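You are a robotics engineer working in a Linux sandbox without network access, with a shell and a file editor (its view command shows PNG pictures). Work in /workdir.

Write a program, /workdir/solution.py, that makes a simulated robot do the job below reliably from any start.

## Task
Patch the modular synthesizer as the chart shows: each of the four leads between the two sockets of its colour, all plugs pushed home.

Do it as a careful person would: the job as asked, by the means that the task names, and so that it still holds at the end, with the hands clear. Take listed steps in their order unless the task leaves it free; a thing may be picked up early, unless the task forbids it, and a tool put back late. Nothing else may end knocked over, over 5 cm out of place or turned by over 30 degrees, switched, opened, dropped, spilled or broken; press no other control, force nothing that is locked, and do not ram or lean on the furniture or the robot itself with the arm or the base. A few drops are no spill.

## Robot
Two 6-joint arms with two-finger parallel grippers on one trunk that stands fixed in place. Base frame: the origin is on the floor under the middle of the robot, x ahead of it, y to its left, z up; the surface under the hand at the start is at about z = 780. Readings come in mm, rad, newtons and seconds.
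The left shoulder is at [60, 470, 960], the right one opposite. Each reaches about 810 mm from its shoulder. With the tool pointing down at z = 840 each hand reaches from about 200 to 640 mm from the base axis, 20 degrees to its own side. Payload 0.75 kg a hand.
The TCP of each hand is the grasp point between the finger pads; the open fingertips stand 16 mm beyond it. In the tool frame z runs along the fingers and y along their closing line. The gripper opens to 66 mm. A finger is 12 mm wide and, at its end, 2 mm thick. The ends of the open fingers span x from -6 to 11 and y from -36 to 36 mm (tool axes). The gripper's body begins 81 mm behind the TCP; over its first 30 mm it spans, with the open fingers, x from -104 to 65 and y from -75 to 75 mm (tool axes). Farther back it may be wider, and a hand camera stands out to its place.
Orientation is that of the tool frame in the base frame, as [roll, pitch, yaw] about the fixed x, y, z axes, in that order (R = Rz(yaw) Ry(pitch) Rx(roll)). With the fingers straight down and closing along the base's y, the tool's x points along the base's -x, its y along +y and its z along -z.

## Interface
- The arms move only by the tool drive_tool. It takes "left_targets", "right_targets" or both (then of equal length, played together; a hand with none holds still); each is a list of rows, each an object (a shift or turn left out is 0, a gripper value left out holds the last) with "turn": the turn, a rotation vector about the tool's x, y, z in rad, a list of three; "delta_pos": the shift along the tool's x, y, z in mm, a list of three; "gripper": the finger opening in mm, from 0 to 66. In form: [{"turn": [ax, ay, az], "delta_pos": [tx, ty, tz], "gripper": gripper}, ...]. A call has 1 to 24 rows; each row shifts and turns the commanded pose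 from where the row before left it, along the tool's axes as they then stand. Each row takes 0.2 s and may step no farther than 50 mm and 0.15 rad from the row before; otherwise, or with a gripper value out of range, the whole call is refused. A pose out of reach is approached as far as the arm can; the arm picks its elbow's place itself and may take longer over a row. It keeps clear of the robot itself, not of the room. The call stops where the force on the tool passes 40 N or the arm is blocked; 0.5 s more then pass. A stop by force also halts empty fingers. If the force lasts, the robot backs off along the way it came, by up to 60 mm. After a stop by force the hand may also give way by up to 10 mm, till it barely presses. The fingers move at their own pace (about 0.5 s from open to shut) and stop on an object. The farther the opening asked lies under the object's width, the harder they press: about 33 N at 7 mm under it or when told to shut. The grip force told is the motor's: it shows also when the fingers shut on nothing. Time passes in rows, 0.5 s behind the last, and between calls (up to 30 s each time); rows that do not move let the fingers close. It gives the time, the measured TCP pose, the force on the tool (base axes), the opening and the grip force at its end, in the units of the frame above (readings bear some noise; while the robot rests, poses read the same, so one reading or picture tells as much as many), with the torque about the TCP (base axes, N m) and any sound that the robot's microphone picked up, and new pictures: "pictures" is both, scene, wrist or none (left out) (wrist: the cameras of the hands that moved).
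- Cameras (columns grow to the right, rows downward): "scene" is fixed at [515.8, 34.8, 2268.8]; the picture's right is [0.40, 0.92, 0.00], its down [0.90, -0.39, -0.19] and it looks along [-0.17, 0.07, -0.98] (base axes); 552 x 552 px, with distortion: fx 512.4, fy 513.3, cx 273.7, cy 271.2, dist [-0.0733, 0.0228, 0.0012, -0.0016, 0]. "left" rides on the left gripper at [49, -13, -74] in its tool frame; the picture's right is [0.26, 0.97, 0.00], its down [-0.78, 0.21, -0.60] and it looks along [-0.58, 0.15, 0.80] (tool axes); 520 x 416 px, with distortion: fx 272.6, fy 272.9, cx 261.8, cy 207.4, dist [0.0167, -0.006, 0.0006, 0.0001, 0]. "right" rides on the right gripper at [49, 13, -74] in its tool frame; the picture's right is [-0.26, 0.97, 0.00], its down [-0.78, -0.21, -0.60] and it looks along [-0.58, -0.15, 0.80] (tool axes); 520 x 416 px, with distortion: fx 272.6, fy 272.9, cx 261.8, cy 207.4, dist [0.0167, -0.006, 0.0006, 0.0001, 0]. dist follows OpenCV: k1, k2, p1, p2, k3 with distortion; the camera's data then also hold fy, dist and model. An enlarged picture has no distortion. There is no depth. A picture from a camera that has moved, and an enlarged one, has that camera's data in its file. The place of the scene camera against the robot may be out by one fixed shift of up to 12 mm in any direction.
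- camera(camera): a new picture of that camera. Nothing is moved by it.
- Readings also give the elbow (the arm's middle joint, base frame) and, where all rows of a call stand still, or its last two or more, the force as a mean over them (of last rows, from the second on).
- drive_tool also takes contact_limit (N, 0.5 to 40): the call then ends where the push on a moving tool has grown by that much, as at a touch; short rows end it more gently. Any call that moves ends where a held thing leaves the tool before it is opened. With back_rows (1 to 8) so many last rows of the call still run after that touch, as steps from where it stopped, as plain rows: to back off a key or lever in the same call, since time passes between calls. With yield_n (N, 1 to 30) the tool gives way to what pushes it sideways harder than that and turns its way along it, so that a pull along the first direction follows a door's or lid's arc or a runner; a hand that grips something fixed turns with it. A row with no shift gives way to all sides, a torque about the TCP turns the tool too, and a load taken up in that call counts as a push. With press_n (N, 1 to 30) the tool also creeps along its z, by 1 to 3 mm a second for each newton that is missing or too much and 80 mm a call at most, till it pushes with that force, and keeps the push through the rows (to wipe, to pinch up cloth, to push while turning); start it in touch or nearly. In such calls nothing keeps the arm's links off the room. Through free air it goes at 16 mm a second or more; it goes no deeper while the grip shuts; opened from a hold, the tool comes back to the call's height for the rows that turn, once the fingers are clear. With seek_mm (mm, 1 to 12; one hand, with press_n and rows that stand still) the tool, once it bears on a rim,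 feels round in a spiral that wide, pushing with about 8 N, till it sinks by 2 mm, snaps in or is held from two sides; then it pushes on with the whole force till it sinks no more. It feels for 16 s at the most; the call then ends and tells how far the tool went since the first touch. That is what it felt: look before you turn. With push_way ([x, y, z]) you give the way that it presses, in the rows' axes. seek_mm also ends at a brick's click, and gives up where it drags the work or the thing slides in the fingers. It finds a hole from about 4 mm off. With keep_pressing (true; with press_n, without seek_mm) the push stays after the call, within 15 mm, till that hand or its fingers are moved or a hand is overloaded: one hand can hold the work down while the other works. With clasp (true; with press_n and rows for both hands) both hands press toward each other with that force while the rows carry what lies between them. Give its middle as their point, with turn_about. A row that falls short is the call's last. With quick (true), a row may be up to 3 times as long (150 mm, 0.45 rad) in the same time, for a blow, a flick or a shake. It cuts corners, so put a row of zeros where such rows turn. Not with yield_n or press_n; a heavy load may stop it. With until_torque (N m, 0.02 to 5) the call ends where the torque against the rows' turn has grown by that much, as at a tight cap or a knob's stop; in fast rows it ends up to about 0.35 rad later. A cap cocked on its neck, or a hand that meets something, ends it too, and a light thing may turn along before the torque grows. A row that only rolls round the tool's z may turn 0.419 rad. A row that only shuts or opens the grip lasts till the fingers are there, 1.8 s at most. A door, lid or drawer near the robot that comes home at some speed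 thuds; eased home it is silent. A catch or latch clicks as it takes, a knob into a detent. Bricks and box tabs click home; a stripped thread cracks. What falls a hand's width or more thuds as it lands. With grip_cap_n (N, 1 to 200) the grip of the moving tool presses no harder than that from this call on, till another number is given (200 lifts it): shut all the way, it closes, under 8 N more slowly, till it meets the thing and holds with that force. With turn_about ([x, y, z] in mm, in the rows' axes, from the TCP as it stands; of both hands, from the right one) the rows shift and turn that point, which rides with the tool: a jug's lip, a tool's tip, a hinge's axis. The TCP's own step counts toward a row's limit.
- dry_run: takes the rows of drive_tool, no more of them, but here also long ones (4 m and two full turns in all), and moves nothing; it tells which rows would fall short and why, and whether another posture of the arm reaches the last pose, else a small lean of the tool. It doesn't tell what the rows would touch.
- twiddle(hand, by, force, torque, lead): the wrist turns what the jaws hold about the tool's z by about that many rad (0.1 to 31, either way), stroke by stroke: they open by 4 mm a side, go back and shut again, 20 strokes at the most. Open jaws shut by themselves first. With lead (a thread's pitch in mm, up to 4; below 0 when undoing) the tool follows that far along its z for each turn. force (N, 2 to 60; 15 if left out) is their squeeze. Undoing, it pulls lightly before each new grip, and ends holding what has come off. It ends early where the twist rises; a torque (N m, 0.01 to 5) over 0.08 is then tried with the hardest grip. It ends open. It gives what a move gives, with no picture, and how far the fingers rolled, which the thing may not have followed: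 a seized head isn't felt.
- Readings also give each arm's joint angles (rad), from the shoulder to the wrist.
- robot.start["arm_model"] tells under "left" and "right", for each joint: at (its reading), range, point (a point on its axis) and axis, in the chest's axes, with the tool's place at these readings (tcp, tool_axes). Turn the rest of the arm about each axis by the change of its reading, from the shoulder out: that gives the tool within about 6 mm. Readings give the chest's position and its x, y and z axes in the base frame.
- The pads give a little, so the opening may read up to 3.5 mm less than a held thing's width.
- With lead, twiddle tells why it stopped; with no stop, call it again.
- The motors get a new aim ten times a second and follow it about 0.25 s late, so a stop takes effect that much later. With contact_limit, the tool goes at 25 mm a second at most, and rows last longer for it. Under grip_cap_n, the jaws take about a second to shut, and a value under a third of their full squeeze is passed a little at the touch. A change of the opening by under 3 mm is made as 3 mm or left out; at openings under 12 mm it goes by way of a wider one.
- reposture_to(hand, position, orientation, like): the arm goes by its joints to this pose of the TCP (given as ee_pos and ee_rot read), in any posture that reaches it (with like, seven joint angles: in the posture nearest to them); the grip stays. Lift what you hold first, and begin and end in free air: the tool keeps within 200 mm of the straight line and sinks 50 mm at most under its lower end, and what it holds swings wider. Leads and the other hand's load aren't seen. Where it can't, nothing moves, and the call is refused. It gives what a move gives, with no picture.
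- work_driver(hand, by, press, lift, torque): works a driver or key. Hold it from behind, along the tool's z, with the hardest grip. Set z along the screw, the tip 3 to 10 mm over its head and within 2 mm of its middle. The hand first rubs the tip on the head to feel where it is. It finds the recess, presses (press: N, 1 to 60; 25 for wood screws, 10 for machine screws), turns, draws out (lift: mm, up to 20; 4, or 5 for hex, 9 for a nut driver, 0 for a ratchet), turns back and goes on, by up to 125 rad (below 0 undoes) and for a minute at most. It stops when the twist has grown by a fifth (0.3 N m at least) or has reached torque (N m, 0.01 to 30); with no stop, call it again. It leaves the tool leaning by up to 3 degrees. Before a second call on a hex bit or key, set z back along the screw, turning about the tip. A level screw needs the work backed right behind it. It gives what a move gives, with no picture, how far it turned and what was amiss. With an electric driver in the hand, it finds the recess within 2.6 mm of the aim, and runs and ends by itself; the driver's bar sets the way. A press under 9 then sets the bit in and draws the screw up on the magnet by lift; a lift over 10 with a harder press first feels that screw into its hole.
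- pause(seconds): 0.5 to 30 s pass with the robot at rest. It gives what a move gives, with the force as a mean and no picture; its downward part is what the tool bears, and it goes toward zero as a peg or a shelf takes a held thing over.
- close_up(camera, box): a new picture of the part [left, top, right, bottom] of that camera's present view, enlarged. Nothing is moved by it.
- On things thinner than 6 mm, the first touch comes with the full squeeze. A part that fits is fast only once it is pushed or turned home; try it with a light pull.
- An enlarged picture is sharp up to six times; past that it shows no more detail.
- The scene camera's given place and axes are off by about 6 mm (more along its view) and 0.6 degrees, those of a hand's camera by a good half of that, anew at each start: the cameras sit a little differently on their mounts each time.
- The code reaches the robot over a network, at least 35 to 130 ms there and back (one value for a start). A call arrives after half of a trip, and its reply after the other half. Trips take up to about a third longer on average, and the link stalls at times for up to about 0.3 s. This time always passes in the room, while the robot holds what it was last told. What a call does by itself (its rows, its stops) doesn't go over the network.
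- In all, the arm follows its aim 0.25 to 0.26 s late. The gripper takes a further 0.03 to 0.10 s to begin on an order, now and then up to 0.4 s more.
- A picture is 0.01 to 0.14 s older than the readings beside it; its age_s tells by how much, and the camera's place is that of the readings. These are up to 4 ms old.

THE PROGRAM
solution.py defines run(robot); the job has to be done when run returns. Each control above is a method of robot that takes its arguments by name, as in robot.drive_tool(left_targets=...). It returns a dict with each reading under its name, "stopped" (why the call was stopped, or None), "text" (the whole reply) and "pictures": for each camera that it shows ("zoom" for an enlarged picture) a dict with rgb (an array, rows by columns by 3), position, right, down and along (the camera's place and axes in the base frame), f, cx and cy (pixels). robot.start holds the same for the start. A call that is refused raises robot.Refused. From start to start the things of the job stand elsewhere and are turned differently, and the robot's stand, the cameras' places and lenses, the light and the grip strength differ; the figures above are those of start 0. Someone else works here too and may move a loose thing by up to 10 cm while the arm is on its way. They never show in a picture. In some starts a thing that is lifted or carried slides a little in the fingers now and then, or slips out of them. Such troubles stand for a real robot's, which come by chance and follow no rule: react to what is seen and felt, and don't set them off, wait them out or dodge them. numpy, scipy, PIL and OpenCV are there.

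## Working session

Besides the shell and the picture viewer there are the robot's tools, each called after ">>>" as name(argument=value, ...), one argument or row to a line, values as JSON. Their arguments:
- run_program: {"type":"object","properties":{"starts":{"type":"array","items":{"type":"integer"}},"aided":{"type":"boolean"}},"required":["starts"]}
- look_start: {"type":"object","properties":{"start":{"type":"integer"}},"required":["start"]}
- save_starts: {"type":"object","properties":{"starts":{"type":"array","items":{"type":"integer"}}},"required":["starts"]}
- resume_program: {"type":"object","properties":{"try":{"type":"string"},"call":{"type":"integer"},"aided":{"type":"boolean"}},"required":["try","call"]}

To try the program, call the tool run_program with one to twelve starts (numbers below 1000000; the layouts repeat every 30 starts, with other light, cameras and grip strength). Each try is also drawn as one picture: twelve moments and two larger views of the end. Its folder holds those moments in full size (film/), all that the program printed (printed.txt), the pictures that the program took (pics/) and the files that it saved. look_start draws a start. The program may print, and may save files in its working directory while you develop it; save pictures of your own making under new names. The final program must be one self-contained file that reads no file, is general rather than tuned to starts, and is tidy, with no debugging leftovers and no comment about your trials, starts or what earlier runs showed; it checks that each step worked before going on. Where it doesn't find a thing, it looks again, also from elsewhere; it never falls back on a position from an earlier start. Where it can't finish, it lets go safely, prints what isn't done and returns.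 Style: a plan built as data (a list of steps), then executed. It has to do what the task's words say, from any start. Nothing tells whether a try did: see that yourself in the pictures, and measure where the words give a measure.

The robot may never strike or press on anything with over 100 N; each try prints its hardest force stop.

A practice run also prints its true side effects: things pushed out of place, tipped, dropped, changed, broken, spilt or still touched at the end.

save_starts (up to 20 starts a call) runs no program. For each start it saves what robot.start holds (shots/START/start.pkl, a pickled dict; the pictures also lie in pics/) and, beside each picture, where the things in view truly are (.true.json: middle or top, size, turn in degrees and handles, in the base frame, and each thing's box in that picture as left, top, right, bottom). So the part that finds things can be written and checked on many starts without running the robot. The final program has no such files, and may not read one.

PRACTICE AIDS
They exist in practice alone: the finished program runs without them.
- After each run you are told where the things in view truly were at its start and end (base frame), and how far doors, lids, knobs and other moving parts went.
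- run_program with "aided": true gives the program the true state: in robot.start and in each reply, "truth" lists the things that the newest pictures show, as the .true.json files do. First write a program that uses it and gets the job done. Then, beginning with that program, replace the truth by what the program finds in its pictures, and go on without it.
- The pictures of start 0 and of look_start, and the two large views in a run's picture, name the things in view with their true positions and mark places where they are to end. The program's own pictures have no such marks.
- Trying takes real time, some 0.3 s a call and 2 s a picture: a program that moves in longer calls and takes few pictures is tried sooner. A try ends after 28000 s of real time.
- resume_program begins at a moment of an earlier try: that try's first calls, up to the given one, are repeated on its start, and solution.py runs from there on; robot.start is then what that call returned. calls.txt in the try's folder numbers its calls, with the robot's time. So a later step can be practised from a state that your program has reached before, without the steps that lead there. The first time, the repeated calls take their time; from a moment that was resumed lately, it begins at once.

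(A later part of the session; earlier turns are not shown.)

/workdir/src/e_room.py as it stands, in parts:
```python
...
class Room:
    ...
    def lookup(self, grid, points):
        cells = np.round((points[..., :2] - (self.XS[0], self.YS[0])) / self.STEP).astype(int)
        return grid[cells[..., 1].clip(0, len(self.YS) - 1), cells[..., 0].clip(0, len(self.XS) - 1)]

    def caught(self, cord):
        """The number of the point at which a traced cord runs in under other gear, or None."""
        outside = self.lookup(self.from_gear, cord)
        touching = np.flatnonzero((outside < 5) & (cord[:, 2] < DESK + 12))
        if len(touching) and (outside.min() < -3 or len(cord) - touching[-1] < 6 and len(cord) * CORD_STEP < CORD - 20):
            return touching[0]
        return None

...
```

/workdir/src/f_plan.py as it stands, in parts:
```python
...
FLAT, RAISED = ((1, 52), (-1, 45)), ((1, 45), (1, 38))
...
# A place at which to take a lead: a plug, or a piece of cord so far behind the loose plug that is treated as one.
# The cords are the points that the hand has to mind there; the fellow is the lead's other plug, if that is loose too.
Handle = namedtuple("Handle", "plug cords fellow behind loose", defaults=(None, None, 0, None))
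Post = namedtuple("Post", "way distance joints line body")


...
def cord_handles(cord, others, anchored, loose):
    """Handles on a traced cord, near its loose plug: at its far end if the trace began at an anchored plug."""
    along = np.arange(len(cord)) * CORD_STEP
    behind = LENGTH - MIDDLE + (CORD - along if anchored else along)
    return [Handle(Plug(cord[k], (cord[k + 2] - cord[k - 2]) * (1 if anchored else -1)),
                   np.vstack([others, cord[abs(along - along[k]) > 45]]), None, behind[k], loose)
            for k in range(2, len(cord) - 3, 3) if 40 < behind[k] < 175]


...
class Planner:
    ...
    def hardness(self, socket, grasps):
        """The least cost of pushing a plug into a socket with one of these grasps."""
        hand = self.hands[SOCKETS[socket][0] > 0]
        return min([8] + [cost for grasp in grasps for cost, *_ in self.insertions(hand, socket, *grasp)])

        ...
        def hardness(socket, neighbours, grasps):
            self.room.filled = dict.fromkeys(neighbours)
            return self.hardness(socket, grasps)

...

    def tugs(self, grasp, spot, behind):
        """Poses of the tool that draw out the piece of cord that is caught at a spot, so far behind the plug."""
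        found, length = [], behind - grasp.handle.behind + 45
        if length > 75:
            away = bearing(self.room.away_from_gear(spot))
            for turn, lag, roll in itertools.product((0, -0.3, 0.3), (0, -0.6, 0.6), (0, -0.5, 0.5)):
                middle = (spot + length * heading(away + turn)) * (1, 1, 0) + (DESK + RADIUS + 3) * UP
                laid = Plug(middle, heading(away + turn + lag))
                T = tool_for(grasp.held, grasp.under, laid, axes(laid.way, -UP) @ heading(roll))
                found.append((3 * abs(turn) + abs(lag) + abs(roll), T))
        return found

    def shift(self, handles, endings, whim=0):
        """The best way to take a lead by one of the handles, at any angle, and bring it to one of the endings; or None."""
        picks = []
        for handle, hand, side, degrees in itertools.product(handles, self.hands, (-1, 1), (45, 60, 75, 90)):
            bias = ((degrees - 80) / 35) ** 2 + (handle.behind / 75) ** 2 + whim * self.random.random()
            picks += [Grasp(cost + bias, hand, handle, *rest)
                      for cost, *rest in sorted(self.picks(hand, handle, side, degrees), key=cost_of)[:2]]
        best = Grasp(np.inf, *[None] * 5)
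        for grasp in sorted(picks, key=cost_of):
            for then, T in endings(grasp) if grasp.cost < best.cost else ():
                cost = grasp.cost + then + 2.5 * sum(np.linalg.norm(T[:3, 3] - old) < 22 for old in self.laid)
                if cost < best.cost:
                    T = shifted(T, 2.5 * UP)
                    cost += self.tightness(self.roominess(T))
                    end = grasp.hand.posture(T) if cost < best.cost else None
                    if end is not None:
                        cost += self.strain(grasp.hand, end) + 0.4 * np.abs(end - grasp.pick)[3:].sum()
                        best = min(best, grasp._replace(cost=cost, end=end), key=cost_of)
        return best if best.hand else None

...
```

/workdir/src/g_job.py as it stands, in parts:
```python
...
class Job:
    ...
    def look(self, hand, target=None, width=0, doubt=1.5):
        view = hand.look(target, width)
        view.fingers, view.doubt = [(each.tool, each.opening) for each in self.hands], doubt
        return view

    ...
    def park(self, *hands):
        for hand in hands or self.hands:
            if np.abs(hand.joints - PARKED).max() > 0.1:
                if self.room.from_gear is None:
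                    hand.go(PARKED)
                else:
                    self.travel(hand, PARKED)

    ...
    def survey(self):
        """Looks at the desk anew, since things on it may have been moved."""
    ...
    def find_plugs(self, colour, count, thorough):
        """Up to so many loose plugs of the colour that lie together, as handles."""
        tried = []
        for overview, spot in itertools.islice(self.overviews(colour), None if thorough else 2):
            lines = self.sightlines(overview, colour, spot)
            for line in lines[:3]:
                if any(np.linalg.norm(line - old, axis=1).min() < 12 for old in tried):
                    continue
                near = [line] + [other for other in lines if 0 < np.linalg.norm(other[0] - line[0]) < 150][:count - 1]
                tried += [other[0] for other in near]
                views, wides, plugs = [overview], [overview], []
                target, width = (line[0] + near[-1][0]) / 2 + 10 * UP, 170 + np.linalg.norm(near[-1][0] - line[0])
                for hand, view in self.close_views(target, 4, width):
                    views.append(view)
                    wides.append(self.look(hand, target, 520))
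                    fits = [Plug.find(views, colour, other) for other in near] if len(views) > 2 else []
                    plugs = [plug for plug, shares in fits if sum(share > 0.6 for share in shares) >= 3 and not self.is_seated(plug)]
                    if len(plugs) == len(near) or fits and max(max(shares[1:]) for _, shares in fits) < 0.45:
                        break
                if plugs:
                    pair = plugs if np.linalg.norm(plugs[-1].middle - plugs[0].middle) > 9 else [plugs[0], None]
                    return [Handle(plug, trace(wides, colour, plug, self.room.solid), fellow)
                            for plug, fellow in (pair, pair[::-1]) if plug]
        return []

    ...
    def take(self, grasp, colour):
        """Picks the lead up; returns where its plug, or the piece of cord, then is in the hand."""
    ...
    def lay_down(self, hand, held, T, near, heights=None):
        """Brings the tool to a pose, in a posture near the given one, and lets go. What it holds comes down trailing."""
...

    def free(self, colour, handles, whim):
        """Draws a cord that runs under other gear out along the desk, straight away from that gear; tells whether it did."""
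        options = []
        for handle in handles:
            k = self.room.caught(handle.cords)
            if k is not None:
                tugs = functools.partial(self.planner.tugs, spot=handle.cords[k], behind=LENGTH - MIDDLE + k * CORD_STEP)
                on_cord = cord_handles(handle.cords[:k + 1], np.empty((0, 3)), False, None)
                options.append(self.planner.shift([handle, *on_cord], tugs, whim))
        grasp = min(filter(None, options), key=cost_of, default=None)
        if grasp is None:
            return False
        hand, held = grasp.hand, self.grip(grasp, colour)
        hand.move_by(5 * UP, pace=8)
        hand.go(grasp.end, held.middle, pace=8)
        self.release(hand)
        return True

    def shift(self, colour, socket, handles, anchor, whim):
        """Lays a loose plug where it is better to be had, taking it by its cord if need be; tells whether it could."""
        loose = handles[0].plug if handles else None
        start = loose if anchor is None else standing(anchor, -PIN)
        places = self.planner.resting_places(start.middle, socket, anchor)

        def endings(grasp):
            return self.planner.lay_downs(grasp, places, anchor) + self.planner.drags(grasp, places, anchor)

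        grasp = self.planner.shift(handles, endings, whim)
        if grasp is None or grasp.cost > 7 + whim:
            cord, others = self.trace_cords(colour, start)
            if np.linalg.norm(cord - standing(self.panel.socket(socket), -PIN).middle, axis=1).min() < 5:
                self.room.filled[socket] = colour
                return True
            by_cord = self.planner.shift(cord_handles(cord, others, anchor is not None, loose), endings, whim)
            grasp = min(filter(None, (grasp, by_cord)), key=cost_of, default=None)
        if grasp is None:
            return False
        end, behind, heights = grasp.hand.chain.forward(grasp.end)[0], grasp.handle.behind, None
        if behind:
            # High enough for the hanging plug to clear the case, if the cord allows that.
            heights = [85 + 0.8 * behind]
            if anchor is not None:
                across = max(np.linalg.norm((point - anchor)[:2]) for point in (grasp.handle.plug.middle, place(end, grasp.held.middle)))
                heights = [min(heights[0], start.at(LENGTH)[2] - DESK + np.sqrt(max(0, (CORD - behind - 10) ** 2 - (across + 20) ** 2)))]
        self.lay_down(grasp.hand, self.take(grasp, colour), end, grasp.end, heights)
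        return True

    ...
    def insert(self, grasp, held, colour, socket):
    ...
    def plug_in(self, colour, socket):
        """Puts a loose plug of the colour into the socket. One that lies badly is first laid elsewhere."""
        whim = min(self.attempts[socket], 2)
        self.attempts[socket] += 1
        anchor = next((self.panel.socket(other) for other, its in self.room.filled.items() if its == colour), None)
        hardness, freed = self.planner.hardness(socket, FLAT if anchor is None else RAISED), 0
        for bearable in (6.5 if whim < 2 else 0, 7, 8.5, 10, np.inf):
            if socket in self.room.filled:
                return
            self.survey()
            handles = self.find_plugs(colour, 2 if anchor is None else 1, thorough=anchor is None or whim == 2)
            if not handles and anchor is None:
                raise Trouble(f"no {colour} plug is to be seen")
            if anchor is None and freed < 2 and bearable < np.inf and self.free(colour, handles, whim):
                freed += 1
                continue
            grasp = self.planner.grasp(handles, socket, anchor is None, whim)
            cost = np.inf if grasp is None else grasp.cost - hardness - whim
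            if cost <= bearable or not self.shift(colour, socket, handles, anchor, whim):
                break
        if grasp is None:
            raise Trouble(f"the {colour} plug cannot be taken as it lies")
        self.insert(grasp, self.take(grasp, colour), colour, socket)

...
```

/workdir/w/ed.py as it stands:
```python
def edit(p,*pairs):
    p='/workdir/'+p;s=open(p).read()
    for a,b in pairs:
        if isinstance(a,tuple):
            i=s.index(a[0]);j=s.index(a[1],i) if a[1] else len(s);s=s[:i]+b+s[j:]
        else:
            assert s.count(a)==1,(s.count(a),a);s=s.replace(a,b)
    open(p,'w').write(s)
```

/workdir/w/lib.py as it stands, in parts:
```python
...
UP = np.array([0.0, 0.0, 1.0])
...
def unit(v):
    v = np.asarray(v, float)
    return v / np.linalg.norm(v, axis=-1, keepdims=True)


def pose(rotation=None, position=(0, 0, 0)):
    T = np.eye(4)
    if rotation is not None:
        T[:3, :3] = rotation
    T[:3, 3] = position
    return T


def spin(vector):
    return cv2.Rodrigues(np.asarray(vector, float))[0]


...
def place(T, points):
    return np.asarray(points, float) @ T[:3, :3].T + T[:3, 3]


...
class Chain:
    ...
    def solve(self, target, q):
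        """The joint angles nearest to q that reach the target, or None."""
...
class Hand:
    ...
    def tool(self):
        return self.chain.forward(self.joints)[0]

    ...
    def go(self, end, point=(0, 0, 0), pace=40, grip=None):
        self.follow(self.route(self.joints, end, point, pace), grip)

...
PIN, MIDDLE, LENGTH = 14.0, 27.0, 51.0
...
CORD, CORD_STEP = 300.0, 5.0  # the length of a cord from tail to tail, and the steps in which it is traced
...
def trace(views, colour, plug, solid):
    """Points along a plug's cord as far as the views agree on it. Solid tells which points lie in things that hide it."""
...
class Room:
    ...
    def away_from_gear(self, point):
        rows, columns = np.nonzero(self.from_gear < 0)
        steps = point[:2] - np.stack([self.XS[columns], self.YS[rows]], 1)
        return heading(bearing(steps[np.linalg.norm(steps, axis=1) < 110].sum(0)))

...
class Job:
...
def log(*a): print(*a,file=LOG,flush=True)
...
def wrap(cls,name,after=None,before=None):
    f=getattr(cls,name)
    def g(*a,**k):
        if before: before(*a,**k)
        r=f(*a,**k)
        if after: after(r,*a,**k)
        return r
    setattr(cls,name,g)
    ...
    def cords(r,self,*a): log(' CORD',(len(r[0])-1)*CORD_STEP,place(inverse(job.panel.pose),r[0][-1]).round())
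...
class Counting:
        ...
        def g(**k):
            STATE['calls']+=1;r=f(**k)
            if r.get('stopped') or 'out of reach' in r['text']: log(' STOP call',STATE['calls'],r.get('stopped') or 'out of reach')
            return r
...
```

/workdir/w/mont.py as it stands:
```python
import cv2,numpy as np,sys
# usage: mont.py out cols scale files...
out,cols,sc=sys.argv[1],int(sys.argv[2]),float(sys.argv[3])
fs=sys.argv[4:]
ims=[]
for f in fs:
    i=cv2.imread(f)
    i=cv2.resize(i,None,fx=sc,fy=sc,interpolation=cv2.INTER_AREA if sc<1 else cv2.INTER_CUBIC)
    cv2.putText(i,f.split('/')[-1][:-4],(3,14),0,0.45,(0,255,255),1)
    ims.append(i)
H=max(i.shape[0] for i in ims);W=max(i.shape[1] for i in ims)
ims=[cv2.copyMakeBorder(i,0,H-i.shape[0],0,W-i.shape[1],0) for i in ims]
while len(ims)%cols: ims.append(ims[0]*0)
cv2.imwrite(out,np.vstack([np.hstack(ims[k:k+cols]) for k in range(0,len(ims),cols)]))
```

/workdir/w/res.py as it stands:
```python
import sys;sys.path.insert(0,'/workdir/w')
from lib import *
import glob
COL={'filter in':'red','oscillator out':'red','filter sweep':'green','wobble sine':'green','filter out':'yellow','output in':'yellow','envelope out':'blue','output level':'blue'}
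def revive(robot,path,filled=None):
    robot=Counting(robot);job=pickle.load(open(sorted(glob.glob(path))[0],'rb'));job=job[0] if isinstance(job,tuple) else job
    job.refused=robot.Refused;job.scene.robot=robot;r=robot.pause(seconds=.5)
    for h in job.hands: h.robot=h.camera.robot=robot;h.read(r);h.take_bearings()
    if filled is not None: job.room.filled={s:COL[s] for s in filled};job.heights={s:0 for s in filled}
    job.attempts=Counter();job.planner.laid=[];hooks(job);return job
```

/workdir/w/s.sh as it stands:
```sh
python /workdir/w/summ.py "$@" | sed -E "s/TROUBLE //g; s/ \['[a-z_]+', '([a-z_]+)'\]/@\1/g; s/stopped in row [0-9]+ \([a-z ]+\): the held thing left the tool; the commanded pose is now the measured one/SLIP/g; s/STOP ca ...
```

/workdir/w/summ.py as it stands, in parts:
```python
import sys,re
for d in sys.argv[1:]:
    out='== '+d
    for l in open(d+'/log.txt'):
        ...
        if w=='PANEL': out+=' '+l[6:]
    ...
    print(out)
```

View /workdir/w/m0.png

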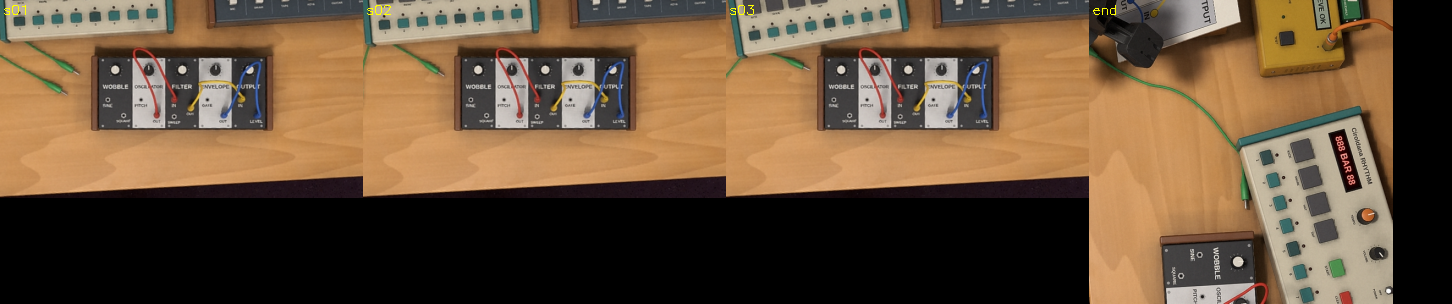

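```bash
cd /workdir/w; python - <<'E'
from ed import edit
edit('src/f_plan.py',(('    def tugs(','    def shift('),''))
edit('src/g_job.py',(('    def free(self','    def shift(self, colour'),'''    def free(self, grasp, held, caught):
        """Draws a held lead straight up from where it runs under other gear, since a pull along the desk would drag that gear."""
        hand, spot = grasp.hand, grasp.handle.cords[caught]
        length = LENGTH - MIDDLE + caught * CORD_STEP
        for height, pace in ((length - 25, 25), (length + 110, 6)):
            goal = spot + 25 * self.room.away_from_gear(spot) + height * UP
            for tilt in (0, 0.4, 0.8):
                R = spin(tilt * unit(np.cross(hand.tool[:3, 2], spot - hand.chain.shoulder * (1, 1, 0) - spot[2] * UP))) @ hand.tool[:3, :3]
                q = hand.chain.solve(pose(R, goal - R @ held.middle), hand.joints)
                if q is not None and q[2] > 0.4:
                    hand.go(q, held.middle, pace)
                    break

'''),
('''        grasp = self.planner.shift(handles, endings, whim)
        if grasp is None or grasp.cost > 7 + whim:
''','''        caught = [handle for handle in handles if self.room.caught(handle.cords) is not None]
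        grasp = self.planner.shift(caught or handles, endings, whim)
        if grasp is None or grasp.cost > 7 + whim and not caught:
'''),
('''        self.lay_down(grasp.hand, self.take(grasp, colour), end, grasp.end, heights)
''','''        held = self.take(grasp, colour)
        if caught and not behind:
            self.free(grasp, held, self.room.caught(grasp.handle.cords))
        self.lay_down(grasp.hand, held, end, grasp.end, heights)
'''),
(('        hardness, freed =','        for bearable'),'''        hardness = self.planner.hardness(socket, FLAT if anchor is None else RAISED)
'''),
(('            if anchor is None and freed','            if cost <= bearable'),'''            grasp = self.planner.grasp(handles, socket, anchor is None, whim)
            caught = any(self.room.caught(handle.cords) is not None for handle in handles)
            cost = np.inf if grasp is None else grasp.cost - hardness - whim + 10 * caught
'''))
E
cd ..; sh w/mk.sh; cat > solution.py <<'E'
import sys;sys.path.insert(0,'/workdir/w')
from res import *
def run(robot):
    job=revive(robot,'/workdir/runs/033_start8/job0417.pkl');n=[0]
    def pic(*a): n[0]+=1;cv2.imwrite('e%d.png'%n[0],job.scene.look(place(job.panel.pose,(-280,30,-50)),520).rgb[...,::-1])
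    wrap(Job,'free',lambda r,s,g,h,c:(pic(),log(' CORD up',place(g.hand.tool,h.middle),g.hand.force)))
    for k in range(2):
        job.survey();pic();hs=job.find_plugs('green',2,True)
        if all(job.room.caught(h.cords) is None for h in hs): break
        job.shift('green','filter sweep',hs,None,0)
    job.park();pic()
E
```

```text
(no output)
```

>>> resume_program(
  try="runs/033_start8",
  call=417,
)

```text
start 8: the program ran to its end; ended at 834 s after 72 calls; force stops 0; side effects: none; picture: runs/037_start8/film.png
truly, at the start (base frame, mm): red patch lead middle [477.0, 245.0, 783.0]; red patch plug middle [445.0, 152.0, 785.0], turned -166.0 degrees; red patch plug middle [489.0, 147.0, 785.0], turned -168.0 degrees; green patch lead middle [627.0, 215.0, 783.0]; green patch plug middle [555.0, 147.0, 785.0], turned 159.0 degrees; green patch plug middle [592.0, 123.0, 785.0], turned -73.0 degrees; yellow patch lead middle [415.0, -427.0, 783.0]; yellow patch plug middle [434.0, -330.0, 785.0], turned 164.0 degrees; yellow patch plug middle [474.0, -348.0, 785.0], turned 175.0 degrees; blue patch lead middle [572.0, -428.0, 783.0]; blue patch plug middle [525.0, -341.0, 785.0], turned -120.0 degrees; blue patch plug middle [567.0, -329.0, 785.0], turned -146.0 degrees; wobble knob middle [577.0, 31.0, 838.0], turned to -0.0 degrees (shut -135.0, open 135.0); oscillator knob middle [573.0, -28.0, 838.0], turned to -0.0 degrees (shut -135.0, open 135.0); output knob middle [563.0, -205.0, 838.0], turned to -0.0 degrees (shut -135.0, open 135.0); modular synthesizer middle [530.0, -84.0, 806.0], turned -93.0 degrees
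truly, at the end (base frame, mm): red patch lead middle [548.0, -38.0, 913.0]; red patch plug middle [493.0, -37.0, 842.0], turned 105.0 degrees; green patch lead middle [550.0, 232.0, 790.0]; green patch plug middle [514.0, 135.0, 786.0], turned -14.0 degrees; green patch plug middle [611.0, 230.0, 785.0], turned -45.0 degrees; yellow patch lead middle [523.0, -139.0, 932.0]; yellow patch plug middle [512.0, -188.0, 842.0], turned 46.0 degrees; yellow patch plug middle [502.0, -98.0, 842.0], turned -24.0 degrees; blue patch lead middle [517.0, -186.0, 926.0]; blue patch plug middle [482.0, -214.0, 842.0], turned 124.0 degrees; blue patch plug middle [486.0, -155.0, 842.0], turned -37.0 degrees
truly, parts that move: wobble knob turns from -135 (shut) to 135 (open) degrees: -0 at the start, -0 to -0 on the way, -0 at the end; oscillator knob turns from -135 (shut) to 135 (open) degrees: -0 at the start, -0 to -0 on the way, -0 at the end; output knob turns from -135 (shut) to 135 (open) degrees: -0 at the start, -0 to -0 on the way, -0 at the end; guitar channel fader slides from 0 (shut) to 72 (open) mm: 0 at the start, 0 to 0 on the way, 0 at the end; keys channel fader slides from 0 (shut) to 72 (open) mm: 0 at the start, 0 to 0 on the way, 0 at the end; spare channel fader slides from 0 (shut) to 72 (open) mm: 0 at the start, 0 to 0 on the way, 0 at the end; step two button slides from 0 (shut) to 3 (open) mm: -0 at the start, -0 to -0 on the way, -0 at the end; step three button slides from 0 (shut) to 3 (open) mm: -0 at the start, -0 to -0 on the way, -0 at the end
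```

```bash
cd /workdir/runs/037_start8; sh ../../w/s.sh . | cut -c1-600; python ../../w/mont.py /workdir/w/m0.png 5 0.52 e?.png
```

```text
== . s1 CAUGHT 34 55 -8.0 12.0; CAUGHT 34 55 -8.0 12.0; CAUGHT 11 39 -9.0 -4.0; SH c5 b0 L B75 to [-250 -40 -42. CAUGHT 34 55 -8.0 12.0; CORD up [633.64 253.55 1081.2] [6.9 -2. -3.9]; s2 CAUGHT 68 71 -9.0 -9.0; CAUGHT 68 71 -9.0 -9.0; SH c3 b0 L B60 to [-220 -40 -42. CAUGHT 68 71 -9.0 -9.0; CORD up [612.93 248.61 1259.75] [3. -0.6 -0.4];
```

View /workdir/w/m0.png

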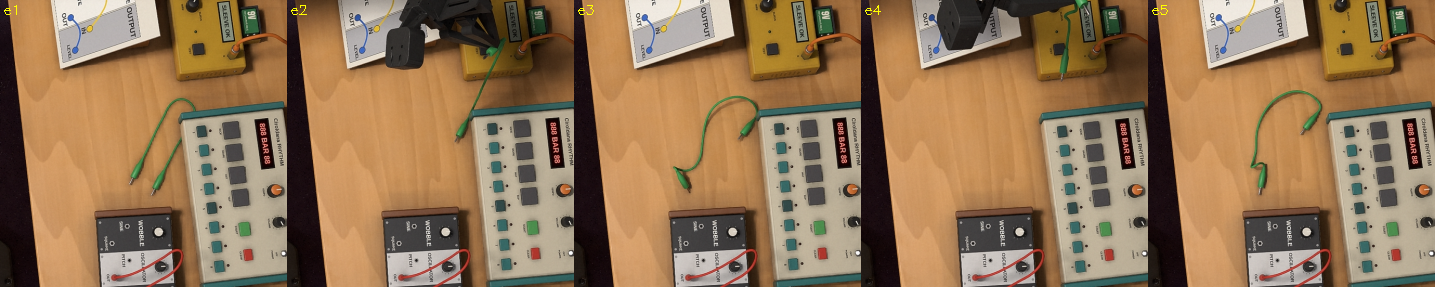

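```bash
cd /workdir/w; python - <<'E'
from ed import edit
edit('src/f_plan.py',(('# The cords are the points','Post = '),'''# The cords are the points that the hand has to mind there; the fellow is the lead's other plug, if that is loose too.
# Caught is the number of the point at which the plug's cord runs under other gear.
Handle = namedtuple("Handle", "plug cords fellow caught behind loose", defaults=(None, None, None, 0, None))
'''),("None, behind[k], loose)","behind=behind[k], loose=loose)"))
edit('src/e_room.py',("        outside = self.lookup(self.from_gear, cord)\n","        cord = cord[:int(CORD / CORD_STEP)]\n        outside = self.lookup(self.from_gear, cord)\n"),
("return touching[0]","return max(1, touching[0])"))
edit('src/g_job.py',(('    def free(self','    def shift(self, colour'),'''    def free(self, hand, held, handle):
        """Draws a held lead straight up from where it runs under other gear: a pull along the desk would drag that gear."""
        spot = handle.cords[handle.caught]
        outward = (spot - hand.chain.shoulder) * (1, 1, 0)
        for height, pace in ((handle.caught * CORD_STEP, 25), (CORD + LENGTH + 10, 7)):
            goal = spot + 25 * self.room.away_from_gear(spot) + height * UP
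            for tilt in (0, 0.4, 0.8):
                R = spin(tilt * unit(np.cross(hand.tool[:3, 2], outward))) @ hand.tool[:3, :3]
                q = hand.chain.solve(pose(R, goal - R @ held.middle), hand.joints)
                if q is not None and q[2] > 0.4:
                    hand.go(q, held.middle, pace)
                    break

'''),
("[handle for handle in handles if self.room.caught(handle.cords) is not None]","[handle for handle in handles if handle.caught]"),
('''        if caught and not behind:
            self.free(grasp, held, self.room.caught(grasp.handle.cords))
''','''        if grasp.handle.caught:
            self.free(grasp.hand, held, grasp.handle)
'''),
('''            caught = any(self.room.caught(handle.cords) is not None for handle in handles)
            cost = np.inf if grasp is None else grasp.cost - hardness - whim + 10 * caught
''','''            cost = np.inf if grasp is None else grasp.cost - hardness - whim + 10 * any(handle.caught for handle in handles)
'''),
('''                    return [Handle(plug, trace(wides, colour, plug, self.room.solid), fellow)
                            for plug, fellow in (pair, pair[::-1]) if plug]
''','''                    cords = [trace(wides, colour, plug, self.room.solid) for plug in pair if plug]
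                    return [Handle(plug, cord, fellow, self.room.caught(cord) if count == 2 else None)
                            for plug, cord, fellow in zip(pair, cords, pair[::-1])]
'''))
E
cd ..; sh w/mk.sh; cp w/full.py solution.py; cp -r src w/src_038
```

```text
(no output)
```

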